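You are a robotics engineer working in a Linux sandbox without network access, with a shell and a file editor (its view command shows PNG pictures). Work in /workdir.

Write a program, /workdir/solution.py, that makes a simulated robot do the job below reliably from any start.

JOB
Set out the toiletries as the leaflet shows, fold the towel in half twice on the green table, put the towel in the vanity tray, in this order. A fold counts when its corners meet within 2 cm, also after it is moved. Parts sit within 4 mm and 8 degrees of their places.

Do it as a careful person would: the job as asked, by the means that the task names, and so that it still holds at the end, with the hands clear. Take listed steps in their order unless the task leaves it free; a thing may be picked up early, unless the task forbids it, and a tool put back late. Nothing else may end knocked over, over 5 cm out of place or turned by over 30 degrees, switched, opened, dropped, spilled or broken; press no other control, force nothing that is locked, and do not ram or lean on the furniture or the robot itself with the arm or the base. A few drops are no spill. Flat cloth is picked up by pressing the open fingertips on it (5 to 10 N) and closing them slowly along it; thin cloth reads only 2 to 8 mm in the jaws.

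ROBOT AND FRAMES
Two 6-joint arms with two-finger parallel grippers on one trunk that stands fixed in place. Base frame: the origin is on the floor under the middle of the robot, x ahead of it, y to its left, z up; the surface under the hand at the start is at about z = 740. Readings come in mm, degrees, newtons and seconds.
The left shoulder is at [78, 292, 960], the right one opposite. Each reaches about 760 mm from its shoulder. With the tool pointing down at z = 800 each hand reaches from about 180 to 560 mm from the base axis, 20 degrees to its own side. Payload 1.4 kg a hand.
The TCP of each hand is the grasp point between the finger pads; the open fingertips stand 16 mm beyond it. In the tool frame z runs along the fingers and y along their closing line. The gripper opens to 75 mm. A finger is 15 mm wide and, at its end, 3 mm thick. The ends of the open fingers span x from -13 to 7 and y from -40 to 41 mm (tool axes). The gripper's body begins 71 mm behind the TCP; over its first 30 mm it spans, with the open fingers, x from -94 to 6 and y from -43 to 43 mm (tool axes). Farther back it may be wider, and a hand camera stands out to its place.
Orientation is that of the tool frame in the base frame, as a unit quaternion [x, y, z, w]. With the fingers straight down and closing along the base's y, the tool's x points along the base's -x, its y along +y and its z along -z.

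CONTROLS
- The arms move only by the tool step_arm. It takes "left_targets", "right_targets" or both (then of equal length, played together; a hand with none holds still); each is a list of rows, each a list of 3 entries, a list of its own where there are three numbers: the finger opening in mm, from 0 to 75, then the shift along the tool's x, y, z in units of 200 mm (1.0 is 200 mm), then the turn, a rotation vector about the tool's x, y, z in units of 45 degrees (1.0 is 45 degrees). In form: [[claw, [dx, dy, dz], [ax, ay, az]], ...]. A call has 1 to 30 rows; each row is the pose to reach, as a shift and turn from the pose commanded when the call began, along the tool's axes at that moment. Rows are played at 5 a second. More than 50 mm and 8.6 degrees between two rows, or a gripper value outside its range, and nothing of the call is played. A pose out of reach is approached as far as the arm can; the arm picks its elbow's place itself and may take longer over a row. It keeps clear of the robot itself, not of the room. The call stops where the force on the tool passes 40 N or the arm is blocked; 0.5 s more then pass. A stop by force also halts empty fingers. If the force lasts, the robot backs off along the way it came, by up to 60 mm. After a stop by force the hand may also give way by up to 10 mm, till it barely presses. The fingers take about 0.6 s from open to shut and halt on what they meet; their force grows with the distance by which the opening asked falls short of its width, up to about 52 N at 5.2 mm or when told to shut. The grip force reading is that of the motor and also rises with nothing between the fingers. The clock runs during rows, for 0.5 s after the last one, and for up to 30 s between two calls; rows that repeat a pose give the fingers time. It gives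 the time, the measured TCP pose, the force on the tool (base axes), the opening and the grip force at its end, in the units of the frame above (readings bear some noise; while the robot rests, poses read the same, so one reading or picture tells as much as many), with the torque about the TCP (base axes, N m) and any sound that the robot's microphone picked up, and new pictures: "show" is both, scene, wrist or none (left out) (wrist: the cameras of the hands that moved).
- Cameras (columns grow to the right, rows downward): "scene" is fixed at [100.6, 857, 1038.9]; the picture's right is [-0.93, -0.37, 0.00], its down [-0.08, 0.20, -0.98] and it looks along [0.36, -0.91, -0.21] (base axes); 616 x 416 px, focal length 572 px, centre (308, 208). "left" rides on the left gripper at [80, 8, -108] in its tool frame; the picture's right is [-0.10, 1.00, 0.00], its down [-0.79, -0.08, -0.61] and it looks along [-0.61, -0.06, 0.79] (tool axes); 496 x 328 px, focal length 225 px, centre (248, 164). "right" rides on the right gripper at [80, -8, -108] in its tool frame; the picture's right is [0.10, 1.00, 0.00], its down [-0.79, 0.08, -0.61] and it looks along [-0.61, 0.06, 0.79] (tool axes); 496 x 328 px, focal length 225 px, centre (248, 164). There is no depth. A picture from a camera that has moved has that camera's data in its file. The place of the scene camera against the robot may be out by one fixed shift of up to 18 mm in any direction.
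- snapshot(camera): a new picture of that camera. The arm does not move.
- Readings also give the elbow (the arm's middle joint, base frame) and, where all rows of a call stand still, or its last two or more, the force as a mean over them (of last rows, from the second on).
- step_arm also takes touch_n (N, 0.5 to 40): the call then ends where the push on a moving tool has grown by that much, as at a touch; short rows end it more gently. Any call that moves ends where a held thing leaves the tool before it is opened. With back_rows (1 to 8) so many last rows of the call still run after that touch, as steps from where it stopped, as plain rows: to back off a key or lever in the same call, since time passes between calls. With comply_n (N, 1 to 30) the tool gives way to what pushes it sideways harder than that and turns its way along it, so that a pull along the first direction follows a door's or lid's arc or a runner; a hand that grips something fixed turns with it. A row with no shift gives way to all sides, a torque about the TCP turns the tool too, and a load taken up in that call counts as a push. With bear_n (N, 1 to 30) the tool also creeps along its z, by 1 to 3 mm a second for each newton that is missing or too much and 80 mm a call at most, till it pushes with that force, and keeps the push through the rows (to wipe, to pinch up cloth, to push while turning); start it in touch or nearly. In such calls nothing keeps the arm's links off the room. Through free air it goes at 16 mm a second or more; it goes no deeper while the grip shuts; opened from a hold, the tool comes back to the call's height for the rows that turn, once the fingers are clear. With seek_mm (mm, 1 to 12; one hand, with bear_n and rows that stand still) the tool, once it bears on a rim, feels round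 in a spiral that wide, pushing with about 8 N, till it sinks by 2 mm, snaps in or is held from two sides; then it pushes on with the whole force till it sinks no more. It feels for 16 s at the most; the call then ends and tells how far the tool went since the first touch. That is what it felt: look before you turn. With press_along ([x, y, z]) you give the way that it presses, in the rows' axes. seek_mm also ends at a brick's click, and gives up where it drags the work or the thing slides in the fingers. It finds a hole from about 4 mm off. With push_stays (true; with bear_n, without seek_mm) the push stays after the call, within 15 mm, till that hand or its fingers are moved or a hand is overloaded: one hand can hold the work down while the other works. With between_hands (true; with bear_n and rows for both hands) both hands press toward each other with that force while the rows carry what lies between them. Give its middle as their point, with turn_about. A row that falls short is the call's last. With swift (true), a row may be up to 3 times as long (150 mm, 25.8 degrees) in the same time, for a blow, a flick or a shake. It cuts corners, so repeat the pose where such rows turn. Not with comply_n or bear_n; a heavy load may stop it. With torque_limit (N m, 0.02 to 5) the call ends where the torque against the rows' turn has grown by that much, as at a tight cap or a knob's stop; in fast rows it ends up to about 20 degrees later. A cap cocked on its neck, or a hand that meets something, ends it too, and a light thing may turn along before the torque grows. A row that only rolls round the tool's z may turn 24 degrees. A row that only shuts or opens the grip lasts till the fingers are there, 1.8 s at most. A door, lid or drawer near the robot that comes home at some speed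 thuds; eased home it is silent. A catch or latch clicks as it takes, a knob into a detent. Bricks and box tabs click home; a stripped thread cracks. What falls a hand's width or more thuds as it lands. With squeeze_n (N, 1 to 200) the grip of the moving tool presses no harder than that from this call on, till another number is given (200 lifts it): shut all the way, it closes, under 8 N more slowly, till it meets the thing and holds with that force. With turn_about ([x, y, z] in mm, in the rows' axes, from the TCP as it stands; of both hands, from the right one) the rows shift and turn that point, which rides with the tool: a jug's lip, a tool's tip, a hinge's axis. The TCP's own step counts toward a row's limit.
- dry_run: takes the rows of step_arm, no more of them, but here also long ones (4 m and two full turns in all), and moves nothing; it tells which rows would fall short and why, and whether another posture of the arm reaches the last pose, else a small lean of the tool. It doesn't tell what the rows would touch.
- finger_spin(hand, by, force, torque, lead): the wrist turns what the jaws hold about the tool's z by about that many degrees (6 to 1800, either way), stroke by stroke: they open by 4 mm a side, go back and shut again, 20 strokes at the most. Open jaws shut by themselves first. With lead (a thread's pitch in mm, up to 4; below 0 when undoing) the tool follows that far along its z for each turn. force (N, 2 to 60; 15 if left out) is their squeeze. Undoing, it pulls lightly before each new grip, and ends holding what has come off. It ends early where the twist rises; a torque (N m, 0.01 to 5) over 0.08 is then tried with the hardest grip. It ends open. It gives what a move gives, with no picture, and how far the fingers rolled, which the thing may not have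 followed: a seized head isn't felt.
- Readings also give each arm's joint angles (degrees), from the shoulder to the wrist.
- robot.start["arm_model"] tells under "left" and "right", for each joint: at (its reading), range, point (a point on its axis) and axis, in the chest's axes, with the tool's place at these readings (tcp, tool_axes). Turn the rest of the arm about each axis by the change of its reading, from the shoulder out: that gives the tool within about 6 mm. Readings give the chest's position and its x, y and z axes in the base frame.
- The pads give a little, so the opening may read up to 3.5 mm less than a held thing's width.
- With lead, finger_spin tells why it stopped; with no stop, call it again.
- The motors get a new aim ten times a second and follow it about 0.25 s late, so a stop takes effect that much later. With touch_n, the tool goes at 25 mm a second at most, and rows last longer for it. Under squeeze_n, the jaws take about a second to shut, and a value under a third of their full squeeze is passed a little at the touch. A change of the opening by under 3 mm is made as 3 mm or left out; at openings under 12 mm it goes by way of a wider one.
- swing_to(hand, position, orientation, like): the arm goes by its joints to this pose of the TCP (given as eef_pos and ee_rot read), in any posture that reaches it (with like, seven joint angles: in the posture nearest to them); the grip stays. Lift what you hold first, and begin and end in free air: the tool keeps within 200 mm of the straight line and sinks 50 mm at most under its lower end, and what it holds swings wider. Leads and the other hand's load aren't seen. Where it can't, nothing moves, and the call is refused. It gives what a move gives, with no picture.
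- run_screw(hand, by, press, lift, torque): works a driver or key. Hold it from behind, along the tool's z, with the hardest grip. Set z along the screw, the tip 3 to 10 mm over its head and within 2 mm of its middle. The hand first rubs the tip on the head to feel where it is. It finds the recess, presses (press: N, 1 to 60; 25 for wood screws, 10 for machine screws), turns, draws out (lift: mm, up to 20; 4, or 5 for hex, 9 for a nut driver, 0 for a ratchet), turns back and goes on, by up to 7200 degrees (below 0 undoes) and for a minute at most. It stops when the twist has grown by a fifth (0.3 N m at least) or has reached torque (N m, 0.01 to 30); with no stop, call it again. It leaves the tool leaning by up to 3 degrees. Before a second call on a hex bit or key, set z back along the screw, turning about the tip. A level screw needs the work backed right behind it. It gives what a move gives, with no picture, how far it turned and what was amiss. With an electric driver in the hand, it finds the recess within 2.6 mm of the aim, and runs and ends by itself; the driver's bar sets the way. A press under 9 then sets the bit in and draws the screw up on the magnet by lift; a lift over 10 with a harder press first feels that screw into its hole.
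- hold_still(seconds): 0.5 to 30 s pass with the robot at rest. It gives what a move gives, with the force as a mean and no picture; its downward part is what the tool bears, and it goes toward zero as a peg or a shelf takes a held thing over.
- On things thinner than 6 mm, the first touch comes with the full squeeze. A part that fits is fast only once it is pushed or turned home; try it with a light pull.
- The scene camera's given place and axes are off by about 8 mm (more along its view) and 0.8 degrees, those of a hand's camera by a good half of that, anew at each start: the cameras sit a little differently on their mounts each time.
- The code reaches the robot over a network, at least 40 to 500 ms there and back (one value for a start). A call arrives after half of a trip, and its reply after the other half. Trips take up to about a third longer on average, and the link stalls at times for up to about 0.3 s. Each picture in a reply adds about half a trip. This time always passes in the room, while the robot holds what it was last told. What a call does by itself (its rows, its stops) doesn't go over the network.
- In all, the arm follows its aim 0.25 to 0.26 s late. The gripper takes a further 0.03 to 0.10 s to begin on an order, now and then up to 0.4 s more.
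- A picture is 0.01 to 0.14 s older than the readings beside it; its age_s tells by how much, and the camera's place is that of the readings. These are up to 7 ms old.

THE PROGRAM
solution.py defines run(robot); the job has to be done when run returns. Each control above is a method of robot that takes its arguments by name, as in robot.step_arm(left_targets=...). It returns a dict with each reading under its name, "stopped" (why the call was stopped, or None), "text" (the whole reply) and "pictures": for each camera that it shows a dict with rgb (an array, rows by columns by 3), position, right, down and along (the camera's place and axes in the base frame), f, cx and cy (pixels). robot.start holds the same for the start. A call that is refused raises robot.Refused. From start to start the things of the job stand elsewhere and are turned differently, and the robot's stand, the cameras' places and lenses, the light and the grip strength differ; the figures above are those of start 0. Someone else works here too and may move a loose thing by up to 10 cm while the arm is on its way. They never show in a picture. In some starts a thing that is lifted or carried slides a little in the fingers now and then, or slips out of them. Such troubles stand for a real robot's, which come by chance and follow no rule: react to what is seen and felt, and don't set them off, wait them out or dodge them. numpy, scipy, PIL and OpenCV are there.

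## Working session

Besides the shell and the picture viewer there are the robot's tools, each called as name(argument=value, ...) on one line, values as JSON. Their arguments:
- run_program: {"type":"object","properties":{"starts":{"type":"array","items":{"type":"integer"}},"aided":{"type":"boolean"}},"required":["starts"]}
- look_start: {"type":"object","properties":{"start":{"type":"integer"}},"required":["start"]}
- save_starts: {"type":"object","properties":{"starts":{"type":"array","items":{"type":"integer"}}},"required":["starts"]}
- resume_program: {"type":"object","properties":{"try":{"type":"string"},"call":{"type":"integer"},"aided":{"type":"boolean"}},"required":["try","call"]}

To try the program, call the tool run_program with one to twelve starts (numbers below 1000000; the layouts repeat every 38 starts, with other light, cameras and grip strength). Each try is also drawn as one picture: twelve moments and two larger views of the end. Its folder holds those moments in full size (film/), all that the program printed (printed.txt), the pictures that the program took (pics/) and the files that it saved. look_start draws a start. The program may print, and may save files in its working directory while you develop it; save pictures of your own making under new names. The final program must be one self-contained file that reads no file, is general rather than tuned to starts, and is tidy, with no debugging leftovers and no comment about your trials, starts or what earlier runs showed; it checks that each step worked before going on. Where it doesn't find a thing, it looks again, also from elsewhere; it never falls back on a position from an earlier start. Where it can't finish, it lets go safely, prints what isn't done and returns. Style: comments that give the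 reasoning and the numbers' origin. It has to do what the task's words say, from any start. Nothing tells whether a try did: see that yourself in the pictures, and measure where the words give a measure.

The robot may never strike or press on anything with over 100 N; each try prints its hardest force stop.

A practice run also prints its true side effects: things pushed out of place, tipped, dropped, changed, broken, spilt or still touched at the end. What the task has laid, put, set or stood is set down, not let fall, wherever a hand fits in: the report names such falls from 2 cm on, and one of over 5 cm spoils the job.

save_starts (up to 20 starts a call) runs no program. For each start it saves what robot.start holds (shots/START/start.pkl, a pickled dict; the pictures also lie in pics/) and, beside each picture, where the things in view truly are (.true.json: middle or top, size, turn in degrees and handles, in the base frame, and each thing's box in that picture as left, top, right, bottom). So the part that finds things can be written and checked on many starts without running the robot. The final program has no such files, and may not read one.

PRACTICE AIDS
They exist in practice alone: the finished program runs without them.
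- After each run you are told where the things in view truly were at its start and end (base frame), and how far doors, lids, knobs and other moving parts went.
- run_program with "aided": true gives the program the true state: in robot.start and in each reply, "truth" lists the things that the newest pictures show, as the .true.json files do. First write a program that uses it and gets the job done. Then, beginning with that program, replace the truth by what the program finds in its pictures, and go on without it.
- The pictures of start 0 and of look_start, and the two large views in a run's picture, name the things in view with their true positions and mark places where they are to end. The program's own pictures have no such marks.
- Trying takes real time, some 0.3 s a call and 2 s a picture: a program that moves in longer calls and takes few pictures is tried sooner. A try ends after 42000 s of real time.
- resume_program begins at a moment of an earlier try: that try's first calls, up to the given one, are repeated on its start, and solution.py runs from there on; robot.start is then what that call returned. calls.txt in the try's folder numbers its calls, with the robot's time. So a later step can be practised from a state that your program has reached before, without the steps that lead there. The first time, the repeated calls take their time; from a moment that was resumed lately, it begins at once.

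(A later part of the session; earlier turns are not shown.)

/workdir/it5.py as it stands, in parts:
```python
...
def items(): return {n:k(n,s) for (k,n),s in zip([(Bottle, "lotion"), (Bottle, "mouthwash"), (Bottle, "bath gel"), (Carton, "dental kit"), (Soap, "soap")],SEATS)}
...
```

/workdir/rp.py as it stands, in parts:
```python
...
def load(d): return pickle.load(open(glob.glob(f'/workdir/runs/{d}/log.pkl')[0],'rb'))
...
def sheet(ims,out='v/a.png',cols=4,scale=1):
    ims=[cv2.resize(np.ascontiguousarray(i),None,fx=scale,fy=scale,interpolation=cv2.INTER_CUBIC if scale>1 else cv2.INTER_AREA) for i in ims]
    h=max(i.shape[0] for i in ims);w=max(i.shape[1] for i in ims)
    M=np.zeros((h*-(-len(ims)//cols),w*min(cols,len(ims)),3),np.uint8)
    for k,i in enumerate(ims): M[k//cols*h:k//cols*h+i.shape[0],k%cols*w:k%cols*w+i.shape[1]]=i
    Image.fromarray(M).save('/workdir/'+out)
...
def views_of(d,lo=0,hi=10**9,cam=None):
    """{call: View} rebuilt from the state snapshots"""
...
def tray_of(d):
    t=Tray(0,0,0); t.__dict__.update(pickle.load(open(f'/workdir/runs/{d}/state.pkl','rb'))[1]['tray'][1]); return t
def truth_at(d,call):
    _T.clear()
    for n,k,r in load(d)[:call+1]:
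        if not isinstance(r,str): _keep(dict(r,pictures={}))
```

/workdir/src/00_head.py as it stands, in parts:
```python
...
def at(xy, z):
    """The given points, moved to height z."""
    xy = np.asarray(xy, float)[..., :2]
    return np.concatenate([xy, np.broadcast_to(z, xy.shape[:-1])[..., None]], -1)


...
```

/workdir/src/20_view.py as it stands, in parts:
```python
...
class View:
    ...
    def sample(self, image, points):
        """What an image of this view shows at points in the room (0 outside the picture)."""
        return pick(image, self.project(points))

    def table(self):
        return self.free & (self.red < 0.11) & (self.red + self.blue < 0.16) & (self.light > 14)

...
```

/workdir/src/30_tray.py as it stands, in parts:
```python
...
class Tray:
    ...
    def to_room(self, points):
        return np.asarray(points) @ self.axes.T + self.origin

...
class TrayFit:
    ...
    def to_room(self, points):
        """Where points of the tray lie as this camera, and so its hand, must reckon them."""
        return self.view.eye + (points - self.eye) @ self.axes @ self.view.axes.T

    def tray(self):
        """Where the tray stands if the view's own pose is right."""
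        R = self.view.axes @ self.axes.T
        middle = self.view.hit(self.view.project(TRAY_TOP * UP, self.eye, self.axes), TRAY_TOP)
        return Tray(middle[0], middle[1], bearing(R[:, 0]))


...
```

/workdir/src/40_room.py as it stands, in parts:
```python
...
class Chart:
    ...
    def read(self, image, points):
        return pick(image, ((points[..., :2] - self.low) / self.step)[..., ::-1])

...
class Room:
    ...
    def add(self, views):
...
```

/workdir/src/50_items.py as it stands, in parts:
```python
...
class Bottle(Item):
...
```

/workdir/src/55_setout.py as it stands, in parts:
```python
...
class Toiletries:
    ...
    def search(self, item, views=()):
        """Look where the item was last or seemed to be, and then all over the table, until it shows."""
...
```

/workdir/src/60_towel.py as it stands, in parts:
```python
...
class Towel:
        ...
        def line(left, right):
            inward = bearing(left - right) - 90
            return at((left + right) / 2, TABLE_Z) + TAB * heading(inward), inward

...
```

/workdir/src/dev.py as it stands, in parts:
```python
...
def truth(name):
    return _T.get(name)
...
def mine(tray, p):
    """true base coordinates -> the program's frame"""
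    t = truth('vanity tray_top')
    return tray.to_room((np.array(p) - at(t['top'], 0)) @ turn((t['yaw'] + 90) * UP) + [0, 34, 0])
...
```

```bash
cd /workdir && cat src/dev.py exp/e13.py rp.py nf.sh build.py ed.py
```

```text
# ======== development only
import pickle as _pickle, time as _time, traceback as _tb, zlib as _zlib
_LOG = []; _NOTES = []; _T = {}
def note(*a):
    s = ' '.join(np.array2string(x, precision=1 if np.abs(x).max(initial=0) > 30 else 2, suppress_small=True, max_line_width=400).replace('\n', '') if isinstance(x, np.ndarray) else ('%.2f' % x if isinstance(x, (float, np.floating)) else str(x)) for x in a)
    _NOTES.append('[%d] %s' % (len(_LOG) - 1, s))
def truth(name):
    return _T.get(name)
def _keep(r):
    r = dict(r)
    for t in r.get('truth') or []:
        _T[t['name'] + ('_top' if 'top' in t else '')] = t
    r['pictures'] = {k: dict(v, rgb=cv2.imencode('.png', v['rgb'])[1]) for k, v in r.get('pictures', {}).items()}
    return r
class _Logged:
    def __init__(s, robot):
        s._r = robot; s.start = robot.start; s.Refused = robot.Refused; _LOG.append(('start', {}, _keep(robot.start)))
    def __getattr__(s, n):
        def f(**k):
            _snap()
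            try: r = getattr(s._r, n)(**k)
            except s.Refused as e:
                _LOG.append((n, k, str(e))); note('REFUSED', n, str(e)); raise
            _LOG.append((n, k, _keep(r)))
            extra = [x + ': ' + str(r[x]) for x in r if not x.startswith(('left_', 'right_', 'chest', 'left joints', 'right joints')) and x not in ('stopped', 'text', 'time_s', 'truth', 'pictures', 'taken')]
            if extra: note('   >>', n, *extra)
            return r
        return f
_run = run
def run(robot):
    t = _time.time(); c = _time.process_time()
    try: _run(_Logged(robot))
    except Exception:
        note(_tb.format_exc()); print(_tb.format_exc()[-300:])
    note('real', _time.time() - t, 'cpu', _time.process_time() - c)
    _dump_state(); _pickle.dump(_LOG, open('log.pkl', 'wb')); open('notes.txt', 'w').write('\n'.join(_NOTES) + '\n')

def _unpack(r):
    return dict(r, pictures={k: dict(v, rgb=cv2.imdecode(v['rgb'], 1)) for k, v in r['pictures'].items()})
class _Replay:
    class Refused(Exception): pass
    def __init__(s, d): s.L = _pickle.load(open('/workdir/runs/%s/log.pkl' % d, 'rb')); s.i = 0; s.start = _unpack(s.L[0][2])
    def __getattr__(s, n):
        def f(**k):
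            s.i += 1; assert s.L[s.i][0] == n
            if isinstance(s.L[s.i][2], str): raise s.Refused(s.L[s.i][2])
            _LOG.append(s.L[s.i]); _keep(dict(s.L[s.i][2], pictures={}))
            return _unpack(s.L[s.i][2])
        return f
def mine(tray, p):
    """true base coordinates -> the program's frame"""
    t = truth('vanity tray_top')
    return tray.to_room((np.array(p) - at(t['top'], 0)) @ turn((t['yaw'] + 90) * UP) + [0, 34, 0])
_KEPT = {}; _SNAPS = {}
def keep(**k): _KEPT.update(k)
def _snap():
    import copy
    if 'body' in _KEPT: _SNAPS[len(_LOG) - 1] = [copy.deepcopy(a.__dict__) for a in _KEPT['body'].arms]
def _dump_state():
    _snap()
    _pickle.dump((_SNAPS, {k: (type(v).__name__, {a: b for a, b in v.__dict__.items() if isinstance(b, (np.ndarray, float, int, str, bool, np.floating))}) for k, v in _KEPT.items() if k != 'body'}), open('state.pkl', 'wb'))
def resume(robot, d, call):
    """body and kept objects as they were after that call of that try"""
    snaps, objs = _pickle.load(open('/workdir/runs/%s/state.pkl' % d, 'rb'))
    L = _pickle.load(open('/workdir/runs/%s/log.pkl' % d, 'rb'))
    del _LOG[:]; _T.clear()
    for e in L[:call + 1]:
        _LOG.append(e if len(_LOG) == 0 or isinstance(e[2], str) else (e[0], e[1], dict(e[2], pictures={})))
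        if not isinstance(e[2], str): _keep(dict(e[2], pictures={}))
    body = Body.__new__(Body); body.robot = robot; body.arms = []
    for s in snaps[call]:
        a = Arm.__new__(Arm); a.__dict__.update(s); a.read(robot.start); body.arms.append(a)
    body.left, body.right = body.arms
    out = {}
    for k, (c, s) in objs.items():
        o = globals()[c].__new__(globals()[c]); o.__dict__.update(s); out[k] = o
    keep(body=body, **out)
    return body, out
def ortho(views, cells, z=745.):
    ims = []
    for v in views:
        m = v.project(at(cells, z)).astype(np.float32)
        ims.append(cv2.remap(v.rgb * v.free[..., None], m, None, cv2.INTER_LINEAR))
    ims = np.array(ims); w = (ims[..., 1:2] > 5) * ims[..., 1:2] ** 2
    return (ims * w).sum(0) / (w.sum(0) + 1e-6)
def corners_true(tray):
    t = truth('towel')
    return mine(tray, t['own_corners']) if t and truth('vanity tray_top') else np.zeros((0, 3))
_SHOTS = []
def shot(room, o):
    """picture of the work area in the tray's frame, 2 mm a pixel"""
    cells = room.tray.to_room(at(grid(np.arange(300, -300, -2.), np.arange(1000, 20, -2.)), 745.))
    im = np.clip(ortho(o.views, cells) * [0.83, 1, 0.85], 0, 255).astype(np.uint8)
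    cs = cv2.findContours((o.chart.read(o.mask, cells) > .5).astype(np.uint8), cv2.RETR_LIST, cv2.CHAIN_APPROX_NONE)[0]
    for c in cs: im[c[::4, 0, 1], c[::4, 0, 0]] = (0, 0, 255)
    _SHOTS.append([len(_LOG) - 1, im, room.tray])
    C = corners_true(room.tray)
    for i, c in enumerate(C): mark(c, (255, 0, 0), '%d:%d' % (i, c[2] - 740))
    cv2.putText(im, '%d %.2f' % (len(_LOG) - 1, o.cover), (4, 14), 0, 0.5, (255, 255, 0))
    note('shot', len(o.views), 'cover', o.cover, C.round(), truth('towel') and truth('towel')['lies_open'])
    _save_shot()
def _px(p):
    o = _SHOTS[-1][2].to_own(at(p, 0.)); return (int(round((1000 - o[1]) / 2)), int(round((300 - o[0]) / 2)))
def _save_shot(): cv2.imwrite('shot%04d.png' % _SHOTS[-1][0], _SHOTS[-1][1][..., ::-1])
def mark(p, colour=(255, 255, 0), text='', to=None):
    if not _SHOTS: return
    im = _SHOTS[-1][1]; cv2.circle(im, _px(p), 2, colour, -1)
    if to is not None: cv2.line(im, _px(p), _px(to), colour, 1)
    if text: cv2.putText(im, text, (_px(p)[0] + 3, _px(p)[1] - 3), 0, 0.35, colour)
    _save_shot()
def prepare(robot):
    body = Body(robot); keep(body=body)
    tray, views = calibrate(body)
    room = Room(body, tray, views); keep(tray=tray, room=room)
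    room.park(body.right)
    return room
def resume_room(robot, d, call):
    body, K = resume(robot, d, call); room = K['room']; room.body = body; room.tray = K['tray']; room.things = {}
    room.chart = Chart([-400, -850], [1300, 1300], 5.0)
    return room
def st(room, tag, *cams):
    for c in cams or ('scene',): room.body.robot.snapshot(camera=c)
    L = room.body.left; t = truth('towel')
    note(tag, corners_true(room.tray).round(), t['lies_open'], t['top_z'], 'gap', L.opening, 'tips', L.pose()[0] + L.pose()[1] @ PINCH)
    return corners_true(room.tray)
_NAMES = {'lotion': 'lotion bottle', 'mouthwash': 'mouthwash bottle', 'bath gel': 'bath gel bottle', 'dental kit': 'dental kit', 'soap': 'wrapped soap'}
def off_truth(tray, item, foot, axes):
    """centre minus true centre, yaw minus true yaw, true tilt"""
    t = truth(_NAMES[item.name])
    if not t or not truth('vanity tray_top'): return np.zeros(0)
    return np.r_[foot + item.height / 2 * axes[:, 2] - mine(tray, t['centre']), 0 if item.round else wrap(bearing(axes[:, 1]) - t['yaw'], 180), t['tilt']].round(1)

def tw(T, tag, *cams):
    """true corners in the site's frame"""
    for c in cams: T.body.robot.snapshot(camera=c)
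    C = corners_true(T.room.tray)
    if not len(C): return
    own = lambda p: (p - T.site[0]) @ turn(T.site[1] * UP)
    tips = [own(a.pose()[0] + a.pose()[1] @ PINCH).round().astype(int).tolist() for a in T.body.arms if a.gap == 0 and a.opening > 0.5]
    D = norm(C[:, None] - C)[np.triu_indices(4, 1)]
    note(tag, str(own(C).round().astype(int).tolist()).replace(' ', ''), 'tips' * bool(tips), str(tips or '').replace(' ', ''), 'D', D[D < 60].round().astype(int).tolist())
def run(robot):
    body = Body(robot); keep(body=body)
    tray, views = calibrate(body)
    room = Room(body, tray, views); keep(tray=tray, room=room)
    X = Toiletries(room, views)
    X.set_out()
    T = Towel(room)
    ends = T.spread(); note('SPREAD', ends)
    T.first_fold(ends)
    T.middle = T.site[0] + 70 * heading(T.site[1])
    o = T.survey(); C = o.frame(SIZE / [1, 2]); note('STRIP', C, np.array(cv2.minAreaRect(o.rim[:, :2].astype(np.float32))[1]))
    T.second_fold(C)
    o = T.survey(300); note('PACKET', np.array(cv2.minAreaRect(o.rim[:, :2].astype(np.float32))[1])); tw(T, 'END')
"""offline helpers: load the sources and replay a logged try"""
import glob,pickle,sys,numpy as np,cv2
from PIL import Image
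np.set_printoptions(linewidth=200,suppress=True,precision=2)
for _f in sorted(glob.glob('/workdir/src/[0-9]*.py')): exec(compile(open(_f).read(),_f,'exec'))
if 'run' not in globals(): run=None
exec(open('/workdir/src/dev.py').read())
NOTES=_NOTES
class End(BaseException): pass
def unpack(r):
    return dict(r,pictures={k:dict(v,rgb=cv2.imdecode(v['rgb'],1)) for k,v in r['pictures'].items()})
def load(d): return pickle.load(open(glob.glob(f'/workdir/runs/{d}/log.pkl')[0],'rb'))
class Replay:
    class Refused(Exception): pass
    def __init__(s,d,stop=None): s.L=load(d); s.i=0; s.start=unpack(s.L[0][2]); s.stop=stop or len(s.L)
    def __getattr__(s,n):
        def f(**k):
            s.i+=1
            if s.i>=min(len(s.L),s.stop+1) or s.L[s.i][0]!=n: raise End(f'{s.i} {n}')
            r=s.L[s.i][2]
            if isinstance(r,str): raise s.Refused(r)
            return unpack(r)
        return f
def sheet(ims,out='v/a.png',cols=4,scale=1):
    ims=[cv2.resize(np.ascontiguousarray(i),None,fx=scale,fy=scale,interpolation=cv2.INTER_CUBIC if scale>1 else cv2.INTER_AREA) for i in ims]
    h=max(i.shape[0] for i in ims);w=max(i.shape[1] for i in ims)
    M=np.zeros((h*-(-len(ims)//cols),w*min(cols,len(ims)),3),np.uint8)
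    for k,i in enumerate(ims): M[k//cols*h:k//cols*h+i.shape[0],k%cols*w:k%cols*w+i.shape[1]]=i
    Image.fromarray(M).save('/workdir/'+out)
def label(im,t):
    im=np.ascontiguousarray(im).copy(); cv2.putText(im,str(t),(4,14),0,0.5,(255,255,0)); return im
def pics(d,lo=0,hi=10**9,cam=None):
    return [label(p['rgb'],f'{i} {c}') for i,(n,k,r) in enumerate(load(d)) if lo<=i<=hi and not isinstance(r,str) for c,p in unpack(r)['pictures'].items() if cam in(None,c)]
def views_of(d,lo=0,hi=10**9,cam=None):
    """{call: View} rebuilt from the state snapshots"""
    snaps,objs=pickle.load(open(f'/workdir/runs/{d}/state.pkl','rb')); out={}
    for i,(n,k,r) in enumerate(load(d)):
        if not lo<=i<=hi or isinstance(r,str) or i not in snaps: continue
        for c,p in unpack(r)['pictures'].items():
            if c=='scene' or cam not in(None,c): continue
            a=Arm.__new__(Arm); a.__dict__.update(snaps[i-1 if i-1 in snaps else i][c=='right']); out[i]=View(a,p); out[i].raw=p['rgb']
    return out
def tray_of(d):
    t=Tray(0,0,0); t.__dict__.update(pickle.load(open(f'/workdir/runs/{d}/state.pkl','rb'))[1]['tray'][1]); return t
def truth_at(d,call):
    _T.clear()
    for n,k,r in load(d)[:call+1]:
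        if not isinstance(r,str): _keep(dict(r,pictures={}))
f () 
{ 
    awk -F'[][]' -v a=$2 -v b=$3 '$2>=a && $2<=b' runs/$1/notes.txt | cut -c1-${4:-190}
}
"""build.py [exp file] | build.py final"""
import sys,glob
arg=sys.argv[1] if len(sys.argv)>1 else None
src=''.join(open(f).read() for f in sorted(glob.glob('/workdir/src/[0-9]*.py')))
if arg=='final':
    src=''.join(l for l in src.splitlines(True) if not l.rstrip().endswith('#dbg')).rstrip()+'\n'
else:
    if arg: src+=open(arg).read()
    src+=open('/workdir/src/dev.py').read()
compile(src,'solution.py','exec')
open('/workdir/solution.py','w').write(src)
def sub(f,*pairs):
    f='/workdir/'+f; s=open(f).read()
    for a,b in zip(pairs[::2],pairs[1::2]):
        assert s.count(a)==1,(s.count(a),a)
        s=s.replace(a,b)
    open(f,'w').write(s)
def between(f,a,b,new):
    f='/workdir/'+f; s=open(f).read(); assert s.count(a)==1,(s.count(a),a); i=s.index(a); j=s.index(b,i) if b else len(s)
    open(f,'w').write(s[:i]+new+s[j:])
```

```bash
cd /workdir && cat col3.py col4.py; for s in 0 2 7 11 20; do echo == $s; grep -E "rest bath|find bath" runs/024_start$s/notes.txt | head -4 | cut -c1-170; done
```

```text
from rp import *
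import rp,os
D={}; seen=set()
kinds=[(Bottle, "lotion"), (Bottle, "mouthwash"), (Bottle, "bath gel"), (Carton, "dental kit"), (Soap, "soap")]
rng=np.random.default_rng(0)
for d in sorted(os.listdir('runs'))[::-1]:
    if d[:3]<'016' or d[4:] in seen or not os.path.exists(f'runs/{d}/state.pkl'): continue
    try: V=views_of(d,8,64); tray=tray_of(d); truth_at(d,64)
    except Exception as e: continue
    if not V: continue
    seen.add(d[4:])
    for i,v in V.items():
        tl=np.median(v.light[v.table()])
        def add(n,pts):
            ok=v.sample(v.free,pts)>.99
            D.setdefault(n,[]).append(np.c_[v.sample(v.red,pts),v.sample(v.blue,pts),np.log(v.sample(v.light,pts)/tl+1e-3)][ok])
        for k,n in kinds:
            t=truth(rp._NAMES[n])
            if t: add(n,at(mine(tray,t['centre']),740.)+k.coloured*[.7,.7,1] if k is not Soap else at(mine(tray,t['centre']),740.)+k.coloured)
        add('wood',tray.to_room(at(rng.uniform(-135,135,(30,2)),755.)))
        add('table',tray.to_room(at(rng.uniform(-130,130,(5,2))+[-100,720],740.)))
        t=truth('towel')
        if t: add('towel',mine(tray,t['centre'])+rng.uniform(-30,30,(5,3))*[1,1,0])
D={k:np.concatenate(v) for k,v in D.items()}; pickle.dump(D,open('col3.pkl','wb')); print(len(seen))
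from rp import *
D=pickle.load(open('col3.pkl','rb'))
C={'wood':(120,70,20),'table':(100,160,120),'towel':(200,200,200),'lotion':(255,120,200),'mouthwash':(60,140,255),'bath gel':(255,60,0),'dental kit':(0,255,0),'soap':(255,255,0)}
A=np.zeros((600,1400,3),np.uint8)
for g in np.arange(-1,1.01,.2):
    cv2.line(A,(int(250+g*400),0),(int(250+g*400),600),(40,40,40)); cv2.line(A,(0,int(200-g*400)),(650,int(200-g*400)),(40,40,40)); cv2.line(A,(int(950+g*400),0),(int(950+g*400),600),(40,40,40))
    cv2.putText(A,'%.1f'%g,(int(250+g*400),595),0,.35,(255,255,255)); cv2.putText(A,'%.1f'%g,(0,int(200-g*400)),0,.35,(255,255,255)); cv2.putText(A,'%.1f'%g,(int(950+g*400),595),0,.35,(255,255,255))
for g in (-2,-1,0,1): cv2.line(A,(700,int(200-g*150)),(1400,int(200-g*150)),(60,60,60))
for k,c in C.items():
    for r,b,l in D[k]:
        cv2.circle(A,(int(250+r*400),int(200-b*400)),0,c); cv2.circle(A,(int(950+r*400),int(200-l*150)),0,c)
sheet([A],cols=1)
== 0
[60] find bath gel 0.51 [0.56 0.88] [ 304.6 -174.5  744.3] [-0.  0.  1.] [0.53]
[60] rest bath gel 0.40 [0.45 0.84] [ 304.7 -175.   740.9] off truth [-1.4 -1.2  0.9  0.   0. ]
[141] rest bath gel 0.21 [0.55 0.11] [ 305.3 -172.4  740.1] off truth [-0.8  1.4  0.1  0.   0. ]
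[158] find bath gel 0.55 [0.6  0.88] [ 301.7 -174.7  746.6] [0.   0.01 1.  ] [0.52]
== 2
[58] find bath gel 0.51 [0.56 0.87] [389.9  53.7 738. ] [-0.01 -0.    1.  ] [0.51]
[58] rest bath gel 0.50 [0.55 0.85] [389.4  53.3 739.8] off truth [ 2.8  1.5 -0.2  0.   0. ]
[131] rest bath gel 0.21 [0.36 0.42] [382.7  45.8 740.1] off truth [-3.9 -5.9  0.1  0.   0. ]
[151] find bath gel 0.56 [0.58 0.96] [387.1  53.4 738.1] [-0. -0.  1.] [0.56]
== 7
[63] find bath gel 0.59 [0.61 0.96] [ 374.4 -230.4  741.8] [0.   0.01 1.  ] [0.58]
[63] rest bath gel 0.57 [0.6  0.93] [ 374.5 -229.9  740.7] off truth [-0.5  0.   0.7  0.   0. ]
[143] rest bath gel 0.15 [0.5 0. ] [ 375.  -229.4  740.1] off truth [-0.1  0.6  0.1  0.   0. ]
[160] find bath gel 0.55 [0.6  0.87] [ 373.  -229.7  741.5] [ 0.   -0.01  1.  ] [0.54]
== 11
[58] find bath gel 0.29 [0.54 0.35] [347.8 -45.9 742.2] [0.02 0.   1.  ] [0.28]
[58] find bath gel 0.26 [0.35 0.64] [396.  -90.6 783.5] [-0.71  0.68  0.17] [0.37 0.28 0.28 0.27 0.26 0.26 0.25]
[67] find bath gel 0.35 [0.6  0.41] [349.7 -46.1 742.2] [ 0.   -0.01  1.  ] [0.35]
[67] find bath gel 0.20 [0.31 0.47] [347.7 -66.2 763.7] [ 0.11  0.99 -0.12] [0.22 0.21 0.19 0.18 0.17 0.17 0.15]
== 20
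[55] find bath gel 0.56 [0.58 0.96] [ 325.7 -179.4  742.4] [0.01 0.01 1.  ] [0.56]
[55] rest bath gel 0.53 [0.55 0.96] [ 326.3 -179.1  741. ] off truth [-0.9 -1.   1.   0.   0. ]
[119] rest bath gel 0.14 [0.46 0.  ] [ 328.4 -177.8  740.2] off truth [1.2 0.3 0.2 0.  0. ]
[136] find bath gel 0.56 [0.58 0.94] [ 325.  -178.9  744.8] [ 0. -0.  1.] [0.56]
```

```bash
cd /workdir && cat src/30_tray.py
```

```text
# ---------------------------------------------------------------- the tray

# The tray's own frame: origin on the floor under its middle, x along the row of wells from the soap's
# toward the bottles', y from that row toward the towel's compartment. Sizes as measured on the tray.
TRAY_HALF = np.array([138.0, 142.0])
TRAY_TOP = TABLE_Z + 24
TRAY_FLOOR = TABLE_Z + 6
BAY_MIDDLE, BAY_HALF = np.array([0.0, 34.0]), np.array([130.0, 100.0])
WELL_Y = -104.0
ROUND_WELLS = [(110.0, 16.4), (60.0, 16.4), (10.0, 16.4), (-100.0, 24.6)]  # x, radius
SQUARE_WELL_X, SQUARE_WELL_HALF = -40.0, np.array([12.3, 18.3])
SEATS = np.array([[x, WELL_Y, TRAY_TOP - depth] for x, depth in ((110, 16), (60, 16), (10, 16), (-40, 16), (-100, 6))])
BEVEL = 0.7  # rims are rounded, so their dark side shows this much wider


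class Tray:
    """Where the tray stands."""

    def __init__(self, x, y, yaw):
        self.origin, self.yaw, self.axes = np.array([x, y, 0.0]), yaw, turn(yaw * UP)
        self.filled = []  # seats that are taken

    def to_room(self, points):
        return np.asarray(points) @ self.axes.T + self.origin

    def to_own(self, points):
        return (points - self.origin) @ self.axes

    def ground(self, point):
        """The height on which a thing stands here."""
        own = self.to_own(point)[:2]
        for seat in SEATS:
            if norm(own - seat[:2]) < 8:
                return seat[2]
        if (np.abs(own - BAY_MIDDLE) < BAY_HALF).all():
            return TRAY_FLOOR
        return TRAY_TOP if (np.abs(own) < TRAY_HALF).all() else TABLE_Z


def tray_edges(eye, rough, filled):
    """Points on the tray's edges that show well from `eye` (tray frame), the level direction toward their
    brighter or wooden side, and whether they stand against the table. The light comes from above, so
    tops are bright and walls dark. Left out are walls seen nearly edge-on, which blur two edges, and
    whatever lies in the shade of a filled well."""
    points, sides, outer = [], [], []

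    def add(xy, side, z, shows, outline=False):
        for seat in filled:
            shows = shows & (norm(xy - seat[:2]) > 30)
        points.append(at(xy, z)[shows])
        sides.append(at(side, 0.0)[shows])
        outer.append(np.full(shows.sum(), outline))

    def facing(xy, normal):
        return ((eye[:2] - xy) * normal).sum(1) / (eye[2] - TRAY_TOP)

    def rectangle(middle, half, count):
        normal = np.repeat([[1, 0], [0, 1], [-1, 0], [0, -1]], count, 0)
        along = np.tile(np.linspace(-1, 1, count + 2)[1:-1], 4)[:, None] * normal[:, ::-1]
        return middle + (normal + along) * half, normal

    xy, out = rectangle(0, TRAY_HALF, 28)
    add(xy, -out, TRAY_TOP, facing(xy, out) < -0.02, True)
    add(xy, -out, TABLE_Z, facing(xy, out) > (-0.02 if rough else 0.3), True)
    if rough:  # from far off, only the outline cannot be mistaken for another edge
        return np.concatenate(points), np.concatenate(sides), np.concatenate(outer)
    add(xy, -out, TRAY_TOP, facing(xy, out) > 0.3)
    for middle, half, count in ((BAY_MIDDLE, BAY_HALF, 24), ([SQUARE_WELL_X, WELL_Y], SQUARE_WELL_HALF, 4)):
        xy, out = rectangle(middle, half + BEVEL, count)
        add(xy, out, TRAY_TOP, facing(xy, -out) > 0.25)
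    out = heading(np.arange(0, 360, 18))[:, :2]
    for x, radius in ROUND_WELLS:
        xy = [x, WELL_Y] + (radius + BEVEL) * out
        add(xy, out, TRAY_TOP, (facing(xy, -out) > 0.25) | (radius < 20))  # the deep wells are dark all round
    return np.concatenate(points), np.concatenate(sides), np.concatenate(outer)


class TrayFit:
    """The camera's pose in the tray's frame, found by laying the tray's edges on those of a picture."""

    def __init__(self, view, tray, near=False, trust=0.05):
        self.view = view
        eye, axes = tray.to_own(view.eye), tray.axes.T @ view.axes
        warmth = view.rgb[..., 0] - view.rgb[..., 1]

        def camera(x):  # turns are in fifths of a degree, about a millimetre on the table
            return eye + x[:3], turn(x[3:6] / 5) @ axes

        x = np.zeros(7)
        for reach in (20, 12, 8, 6, 4, 2.5, 2)[2 * near:]:  # pixels within which an edge is sought
            points, sides, outer = tray_edges(camera(x)[0], reach > 10, tray.filled)
            pixels = view.project(points, *camera(x))
            along = unit(view.project(points + np.cross(sides, UP), *camera(x)) - pixels)
            across = view.project(points + sides, *camera(x)) - pixels
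            across = unit(across - along * (across * along).sum(1, keepdims=True))
            offsets = np.arange(-reach - 3, reach + 3.1, 0.5)
            lines = pixels[:, None] + offsets[:, None] * across[:, None]
            values = np.where(outer[:, None], pick(warmth, lines), pick(view.light, lines))
            slopes = ndimage.gaussian_filter1d(values, 1.5, axis=1, order=1)[:, 5:-5]
            red, free = pick(view.red, lines), pick(view.free, lines) > 0.9
            beyond = np.where(outer[:, None], red[:, :-10] < 0.17, red[:, :-10] > 0.3)
            found, height = strongest(slopes * (beyond & (red[:, 10:] > 0.3) & free[:, 10:] & free[:, :-10]),
                                      offsets[5:-5])
            seen = height > 0.8
            points, across, inner = points[seen], across[seen], ~outer[seen]
            edge = pixels[seen] + found[seen, None] * across

            def misses(x):  # blur moves a light-to-dark edge toward the dark, by about 0.3 px
                miss = ((view.project(points, *camera(x)) - edge) * across).sum(1) + inner * (x[6] - 0.3)
                return np.r_[miss, trust * x[:6], 3 * x[6]]

            x, J, miss = robust_fit(misses, x, len(points), max(reach / 6, 0.4))
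        self.eye, self.axes = camera(x)
        self.spread = 0.4 ** 2 * np.linalg.inv(J.T @ J)[:6, :6]
        agree = np.abs(miss) < 0.7
        wells = (np.abs(points[:, 1] - WELL_Y) < 28) & (np.abs(points[:, 0]) < 130)
        self.count, self.wells = agree.sum(), (agree & wells).sum()
        self.fair = self.count + 5 > 0.2 * free.all(1).sum()  # enough where a load hides much of the tray
        self.good = self.count > max(50, 0.7 * len(agree)) and self.wells > max(16, 0.6 * wells.sum())

    def to_room(self, points):
        """Where points of the tray lie as this camera, and so its hand, must reckon them."""
        return self.view.eye + (points - self.eye) @ self.axes @ self.view.axes.T

    def tray(self):
        """Where the tray stands if the view's own pose is right."""
        R = self.view.axes @ self.axes.T
        middle = self.view.hit(self.view.project(TRAY_TOP * UP, self.eye, self.axes), TRAY_TOP)
        return Tray(middle[0], middle[1], bearing(R[:, 0]))


def robust_fit(misses, x, count, scale, rounds=5):
    """Gauss-Newton steps in which the first `count` misses weigh less the farther they exceed `scale`."""
    for _ in range(rounds):
        miss = misses(x)
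        weight = np.ones(len(miss))
        weight[:count] = (1 + (miss[:count] / scale) ** 2) ** -0.5
        J = np.array([misses(x + 0.01 * step) - miss for step in np.eye(len(x))]).T / 0.01 * weight[:, None]
        x = x - np.linalg.lstsq(J, miss * weight, rcond=None)[0]
    return x, J, misses(x)[:count]


def spot_tray(view):
    """The best place for a tray-sized square of wood with green around it, and its score (1 is perfect)."""
    cells = grid(np.arange(100, 950, 8.0), np.arange(-750, 750, 8.0))
    wood, table = (view.sample(image, at(cells, TRAY_TOP - 8)) for image in (view.wood(), view.table()))
    around = at(grid(*[np.arange(-272, 273, 8.0)] * 2), 0.0)
    best = []
    for yaw in range(-45, 45, 5):
        out = np.abs(around @ turn(yaw * UP)).max(2)
        inside, ring = (out < 140).astype(np.float32), ((out > 140) & (out < 190)).astype(np.float32)
        score = (cv2.filter2D(wood, -1, inside - ring, borderType=cv2.BORDER_CONSTANT)
                 + cv2.filter2D(table, -1, 0.5 * ring - inside, borderType=cv2.BORDER_CONSTANT))
        best.append((score.max() / (inside + 0.5 * ring).sum(), *cells.reshape(-1, 2)[score.argmax()], yaw))
    return max(best)


def find_tray(view):
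    """Fit the tray with no guess. Its outline is nearly square, so the wells tell which way it faces."""
    score, x, y, yaw = spot_tray(view)
    if score < 0.2:
        return None
    fit = max((TrayFit(view, Tray(x, y, yaw + quarter)) for quarter in (0, 90, 180, -90)), key=lambda f: f.wells)
    return fit if fit.good else None


# ---------------------------------------------------------------- calibration

# Likely sizes of Arm.errors: the wrist's joints are read worst.
ERROR_SIZES = np.array([0.6, 0.8, 0.8, 3, 3, 3, 10, 6, 6, 0.4, 0.4, 0.4, 5, 5, 5])


def fingertip_pixels(views):
    """The open fingers are the only thing that stays put and dark in all of a hand's pictures."""
    mean = np.mean([view.rgb.max(2) for view in views], 0)
    arm, tips = views[0].arm, []
    for column, row in views[0].project(TIP_MARKS, arm.eye, arm.eye_axes).astype(int):
        window = mean[row - 30:row + 35, column - 35:column + 35]
        dark = cv2.resize(window, None, fx=4, fy=4) < (np.percentile(window, 2) + np.percentile(window, 60)) / 2
        labels = ndimage.label(dark)[0]
        rows, columns = np.nonzero(labels == np.bincount(labels[-1], minlength=2)[1:].argmax() + 1)
        if not len(rows):
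            raise Failure("the fingers do not show in the %s camera" % arm.name)
        tips.append([column - 35.5 + (columns[rows < rows.min() + 10].mean() + 0.5) / 4, row - 30.5 + rows.min() / 4])
    return np.array(tips)


def adjust(tray, fits, tips):
    """Choose the arms' errors and the tray's place that best explain all fits and fingertip pixels."""
    arms = list(dict.fromkeys(fit.view.arm for fit in fits))
    own = {arm: [fit for fit in fits if fit.view.arm is arm] for arm in arms}
    # What the model leaves unexplained: about 0.4 mm and 0.08 degrees a view.
    weights = {arm: np.array([np.linalg.inv(np.linalg.cholesky(fit.spread + 0.4 ** 2 * np.eye(6))) for fit in own[arm]])
               for arm in arms}

    def misses(x):
        place, seen, rest = Tray(*x[:3]), [], []
        for arm, errors in zip(arms, x[3:].reshape(-1, 15)):
            arm.errors = errors
            eyes, axes = arm.camera(*arm.pose(np.array([fit.view.q for fit in own[arm]])))
            turns = turn_of(place.axes.T @ axes @ np.array([fit.axes.T for fit in own[arm]]))
            seen.append(apply(weights[arm], np.c_[place.to_own(eyes) - [fit.eye for fit in own[arm]], 5 * turns]))
            rest.append(errors / ERROR_SIZES)
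            if arm in tips:
                rest.append((own[arm][0].view.project(TIP_MARKS, *arm.mount()) - tips[arm]).ravel() / 0.4)
        return np.concatenate([np.concatenate(seen).ravel()] + rest)

    x = np.concatenate([[*tray.origin[:2], tray.yaw]] + [arm.errors for arm in arms])
    for scale in (30, 3):
        x, _, miss = robust_fit(misses, x, 6 * len(fits), scale, rounds=4)
    if len(tips) == 2: note("adjust", norm(miss.reshape(-1, 6)), x)  #dbg
    for fit in fits:
        fit.view.place()
    return Tray(*x[:3])


def calibration_postures(view, tray, count):
    """Postures of the view's arm that show the tray and between them tell most about the arm's errors."""
    arm = view.arm
    q = np.random.default_rng(0).uniform([-40, -5, 45, 20, 55, -85], [40, 55, 125, 84, 125, 85], (12000, 6))
    q[:, 0] += arm.axes[0, 2] * bearing(tray.origin - arm.base)
    p, R = arm.pose(q)
    balls = hand_balls(OPEN)
    room = p[:, None] + balls[:, :3] @ R.transpose(0, 2, 1)
    own = tray.to_own(room)
    # The room is not mapped yet: stay high, short of the leaflet, near the tray and off the other arm.
    safe = ((room[..., 2] - balls[:, 3] > 885) & (own[..., 0] < 110) & (own[..., 1] - balls[:, 3] > -260)
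            & (room[..., 0] > 190) & (room[..., 1] * np.sign(arm.base[1]) > -130)).all(1)
    marks = tray.to_room(at(grid([-120, -40, 40, 120], [-130, -80, 30, 130]).reshape(-1, 2), TRAY_TOP))

    def pixels(q):
        eyes, axes = arm.camera(*arm.pose(q))
        return view.project(marks, eyes[:, None], axes)

    q = q[safe]
    shown = pick(view.free, pixels(q))
    keep = shown.mean(1) >= min(0.75, np.sort(shown.mean(1))[-60:].min(initial=1))
    q, shown = q[keep], shown[keep]
    errors, before, slopes = arm.errors, pixels(q), []
    for step in np.diag(0.1 * ERROR_SIZES):
        arm.errors = errors + step
        slopes.append((10 * (pixels(q) - before) * shown[..., None]).reshape(len(q), -1))
    arm.errors = errors
    gains = np.einsum("ink,jnk->nij", slopes, slopes)
    known, chosen = np.eye(15), []
    for _ in range(min(count, len(q))):
        worth = np.linalg.slogdet(known + gains)[1]
        worth[chosen] = -np.inf
        chosen.append(worth.argmax())
        known = known + gains[chosen[-1]]
    return sorted(q[chosen], key=lambda angles: angles[5])


def calibrate(body):
    """Find the tray and use it as the gauge for both arms. Returns it and the views taken."""
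    views, first = [], None
    for arm in body.arms:
        body.anchor(arm)
    for left, right in ((25, 25), (0, 45), (50, 5), (-25, 20)):
        body.swing({body.left: PARKED + [left, 0, 0, 0, 0, 0], body.right: PARKED + [right, 0, 0, 0, 0, 0]})
        views += [body.look(arm) for arm in body.arms]
        first = max(filter(None, map(find_tray, views[-2:])), key=lambda fit: fit.wells, default=None)
        if first and first.wells > 35:
            break
    else:
        raise Failure("the vanity tray was not found")
    fits, tips = [first], {}
    tray = adjust(first.tray(), fits, tips)
    for arm in sorted(body.arms, key=lambda arm: arm is not first.view.arm):
        own = [view for view in views if view.arm is arm]
        for q in calibration_postures(own[0], tray, 7):
            body.swing({other: q if other is arm else PARKED for other in body.arms})
            own.append(body.look(arm))
            views.append(own[-1])
            fit = TrayFit(own[-1], tray)
            note("cal view", arm.name, q, fit.count, fit.wells, fit.good)  #dbg
            fit = fit if fit.good else find_tray(own[-1])
            if fit and abs(wrap(fit.tray().yaw - tray.yaw)) < 30:
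                fits.append(fit)
                tray = adjust(tray, fits, tips)
        if sum(fit.view.arm is arm for fit in fits) < 3:
            raise Failure("the %s camera could not measure the tray" % arm.name)
        tips[arm] = fingertip_pixels(own)
        tray = adjust(tray, fits, tips)
    for view in views:
        view.place()
    return tray, views
```

```bash
cd /workdir && cat > col5.py <<'E'
from rp import *
import rp
ims=[]
for d,c in (('024_start0',141),('024_start2',131),('024_start7',143),('024_start20',119)):
    V=views_of(d,c,c); v=V[c]; tray=tray_of(d); truth_at(d,c)
    t=truth('bath gel bottle'); pts=at(mine(tray,t['centre']),740.)+Bottle.coloured
    tl=np.median(v.light[v.table()])
    print(d,tl); print(np.c_[v.sample(v.red,pts),v.sample(v.blue,pts),np.log(v.sample(v.light,pts)/tl)].T)
    ims.append(v.raw)
sheet(ims,cols=2)
E
python3 col5.py
```

```text
024_start0 103.69288
[[ 0.66  0.66  0.64  0.68  0.72  0.62  0.67  0.66]
 [-0.77 -0.74 -0.68 -0.68 -0.73 -0.54 -0.66 -0.65]
 [-0.65 -0.69 -0.69 -0.69 -0.66 -0.8  -0.67 -0.66]]
024_start2 104.85028
[[ 0.65  0.68  0.61  0.7   0.74  0.73  0.69  0.69]
 [-0.8  -0.87 -0.59 -0.78 -0.89 -0.83 -0.76 -0.76]
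 [-0.91 -0.89 -0.73 -0.95 -0.83 -0.92 -0.9  -0.88]]
024_start7 104.80127
[[ 0.64  0.67  0.54  0.65  0.67  0.63  0.64  0.64]
 [-0.81 -0.87 -0.41 -0.61 -0.71 -0.59 -0.58 -0.56]
 [-0.97 -1.03 -0.6  -0.71 -0.91 -0.74 -0.7  -0.69]]
024_start20 101.13084
[[ 0.68  0.68  0.63  0.67  0.69  0.68  0.69  0.69]
 [-1.14 -1.1  -0.78 -0.8  -0.93 -0.77 -0.8  -0.78]
 [-1.06 -1.   -0.89 -0.86 -0.96 -0.85 -0.86 -0.85]]
```

View /workdir/v/a.png

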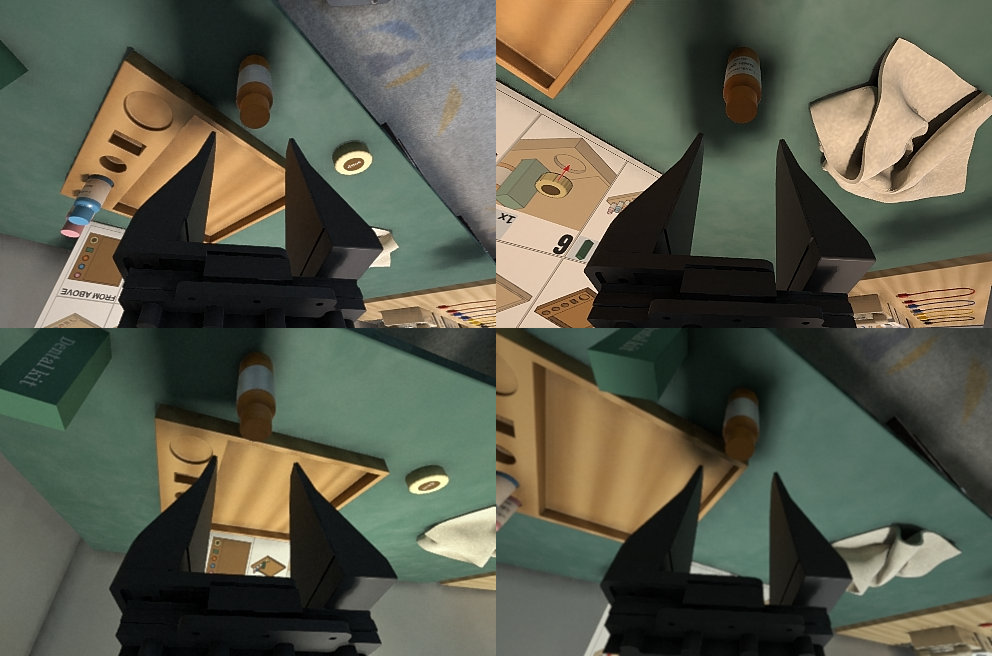

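```bash
cd /workdir && cat > col6.py <<'E'
from rp import *
import rp,os,re
G=[];H=[];W=[]; seen=set()
rng=np.random.default_rng(0)
for d in sorted(os.listdir('runs'))[::-1]:
    if d[:3]<'016' or d[4:] in seen or not os.path.exists(f'runs/{d}/state.pkl'): continue
    N=open(f'runs/{d}/notes.txt').read()
    m=re.search(r'\[(\d+)\] plan bath gel',N)
    if not m: continue
    hov=[int(x) for x in re.findall(r'\[(\d+)\] rest bath gel',N) if int(x)>int(m.group(1))][:1]
    try: V=views_of(d,8,64); tray=tray_of(d)
    except Exception as e: continue
    if hov: V.update(views_of(d,hov[0],hov[0]))
    seen.add(d[4:]); truth_at(d,64)
    for i,v in V.items():
        if i>64: truth_at(d,i)
        tl=np.median(np.r_[80,v.light[v.table()]])
        def get(pts):
            ok=v.sample(v.free,pts)>.99
            return np.c_[v.sample(v.red,pts),v.sample(v.blue,pts),np.log(v.sample(v.light,pts)/tl+1e-2),[int(d[9:])]*len(pts)][ok]
        t=truth('bath gel bottle')
        if t: (H if i>64 else G).append(get(at(mine(tray,t['centre']),740.)+Bottle.coloured*[.7,.7,1]))
        W.append(get(tray.to_room(at(rng.uniform(-138,138,(40,2))*[1,.75]+[0,35*(i>64)],750.))))
pickle.dump([np.concatenate(x) for x in (G,H,W)],open('col6.pkl','wb')); print(len(seen))
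E
python3 col6.py; cat > col7.py <<'E'
from rp import *
G,H,W=pickle.load(open('col6.pkl','rb'))
A=np.zeros((600,1400,3),np.uint8)
for g in np.arange(-1.4,1.01,.2):
    cv2.line(A,(int(-100+g*700),0),(int(-100+g*700),600),(40,40,40)); cv2.line(A,(0,int(50-g*400)),(650,int(50-g*400)),(40,40,40)); 
    cv2.putText(A,'%.1f'%g,(int(-100+g*700),595),0,.35,(255,255,255)); cv2.putText(A,'%.1f'%g,(0,int(50-g*400)),0,.35,(255,255,255))
    if g>.1: cv2.line(A,(int(600+g*700),0),(int(600+g*700),600),(40,40,40)); cv2.putText(A,'%.1f'%g,(int(600+g*700),595),0,.35,(255,255,255))
for g in (-2,-1,0,1): cv2.line(A,(700,int(200-g*150)),(1400,int(200-g*150)),(60,60,60))
for D,c,r0 in ((W,(90,90,160),0),(G,(255,60,0),0),(H,(255,255,0),1)):
    for r,b,l,_ in D:
        cv2.circle(A,(int(-100+r*700),int(50-b*400)),r0,c); cv2.circle(A,(int(600+r*700),int(200-l*150)),r0,c)
sheet([A],cols=1)
E
python3 col7.py
```

```text
28
```

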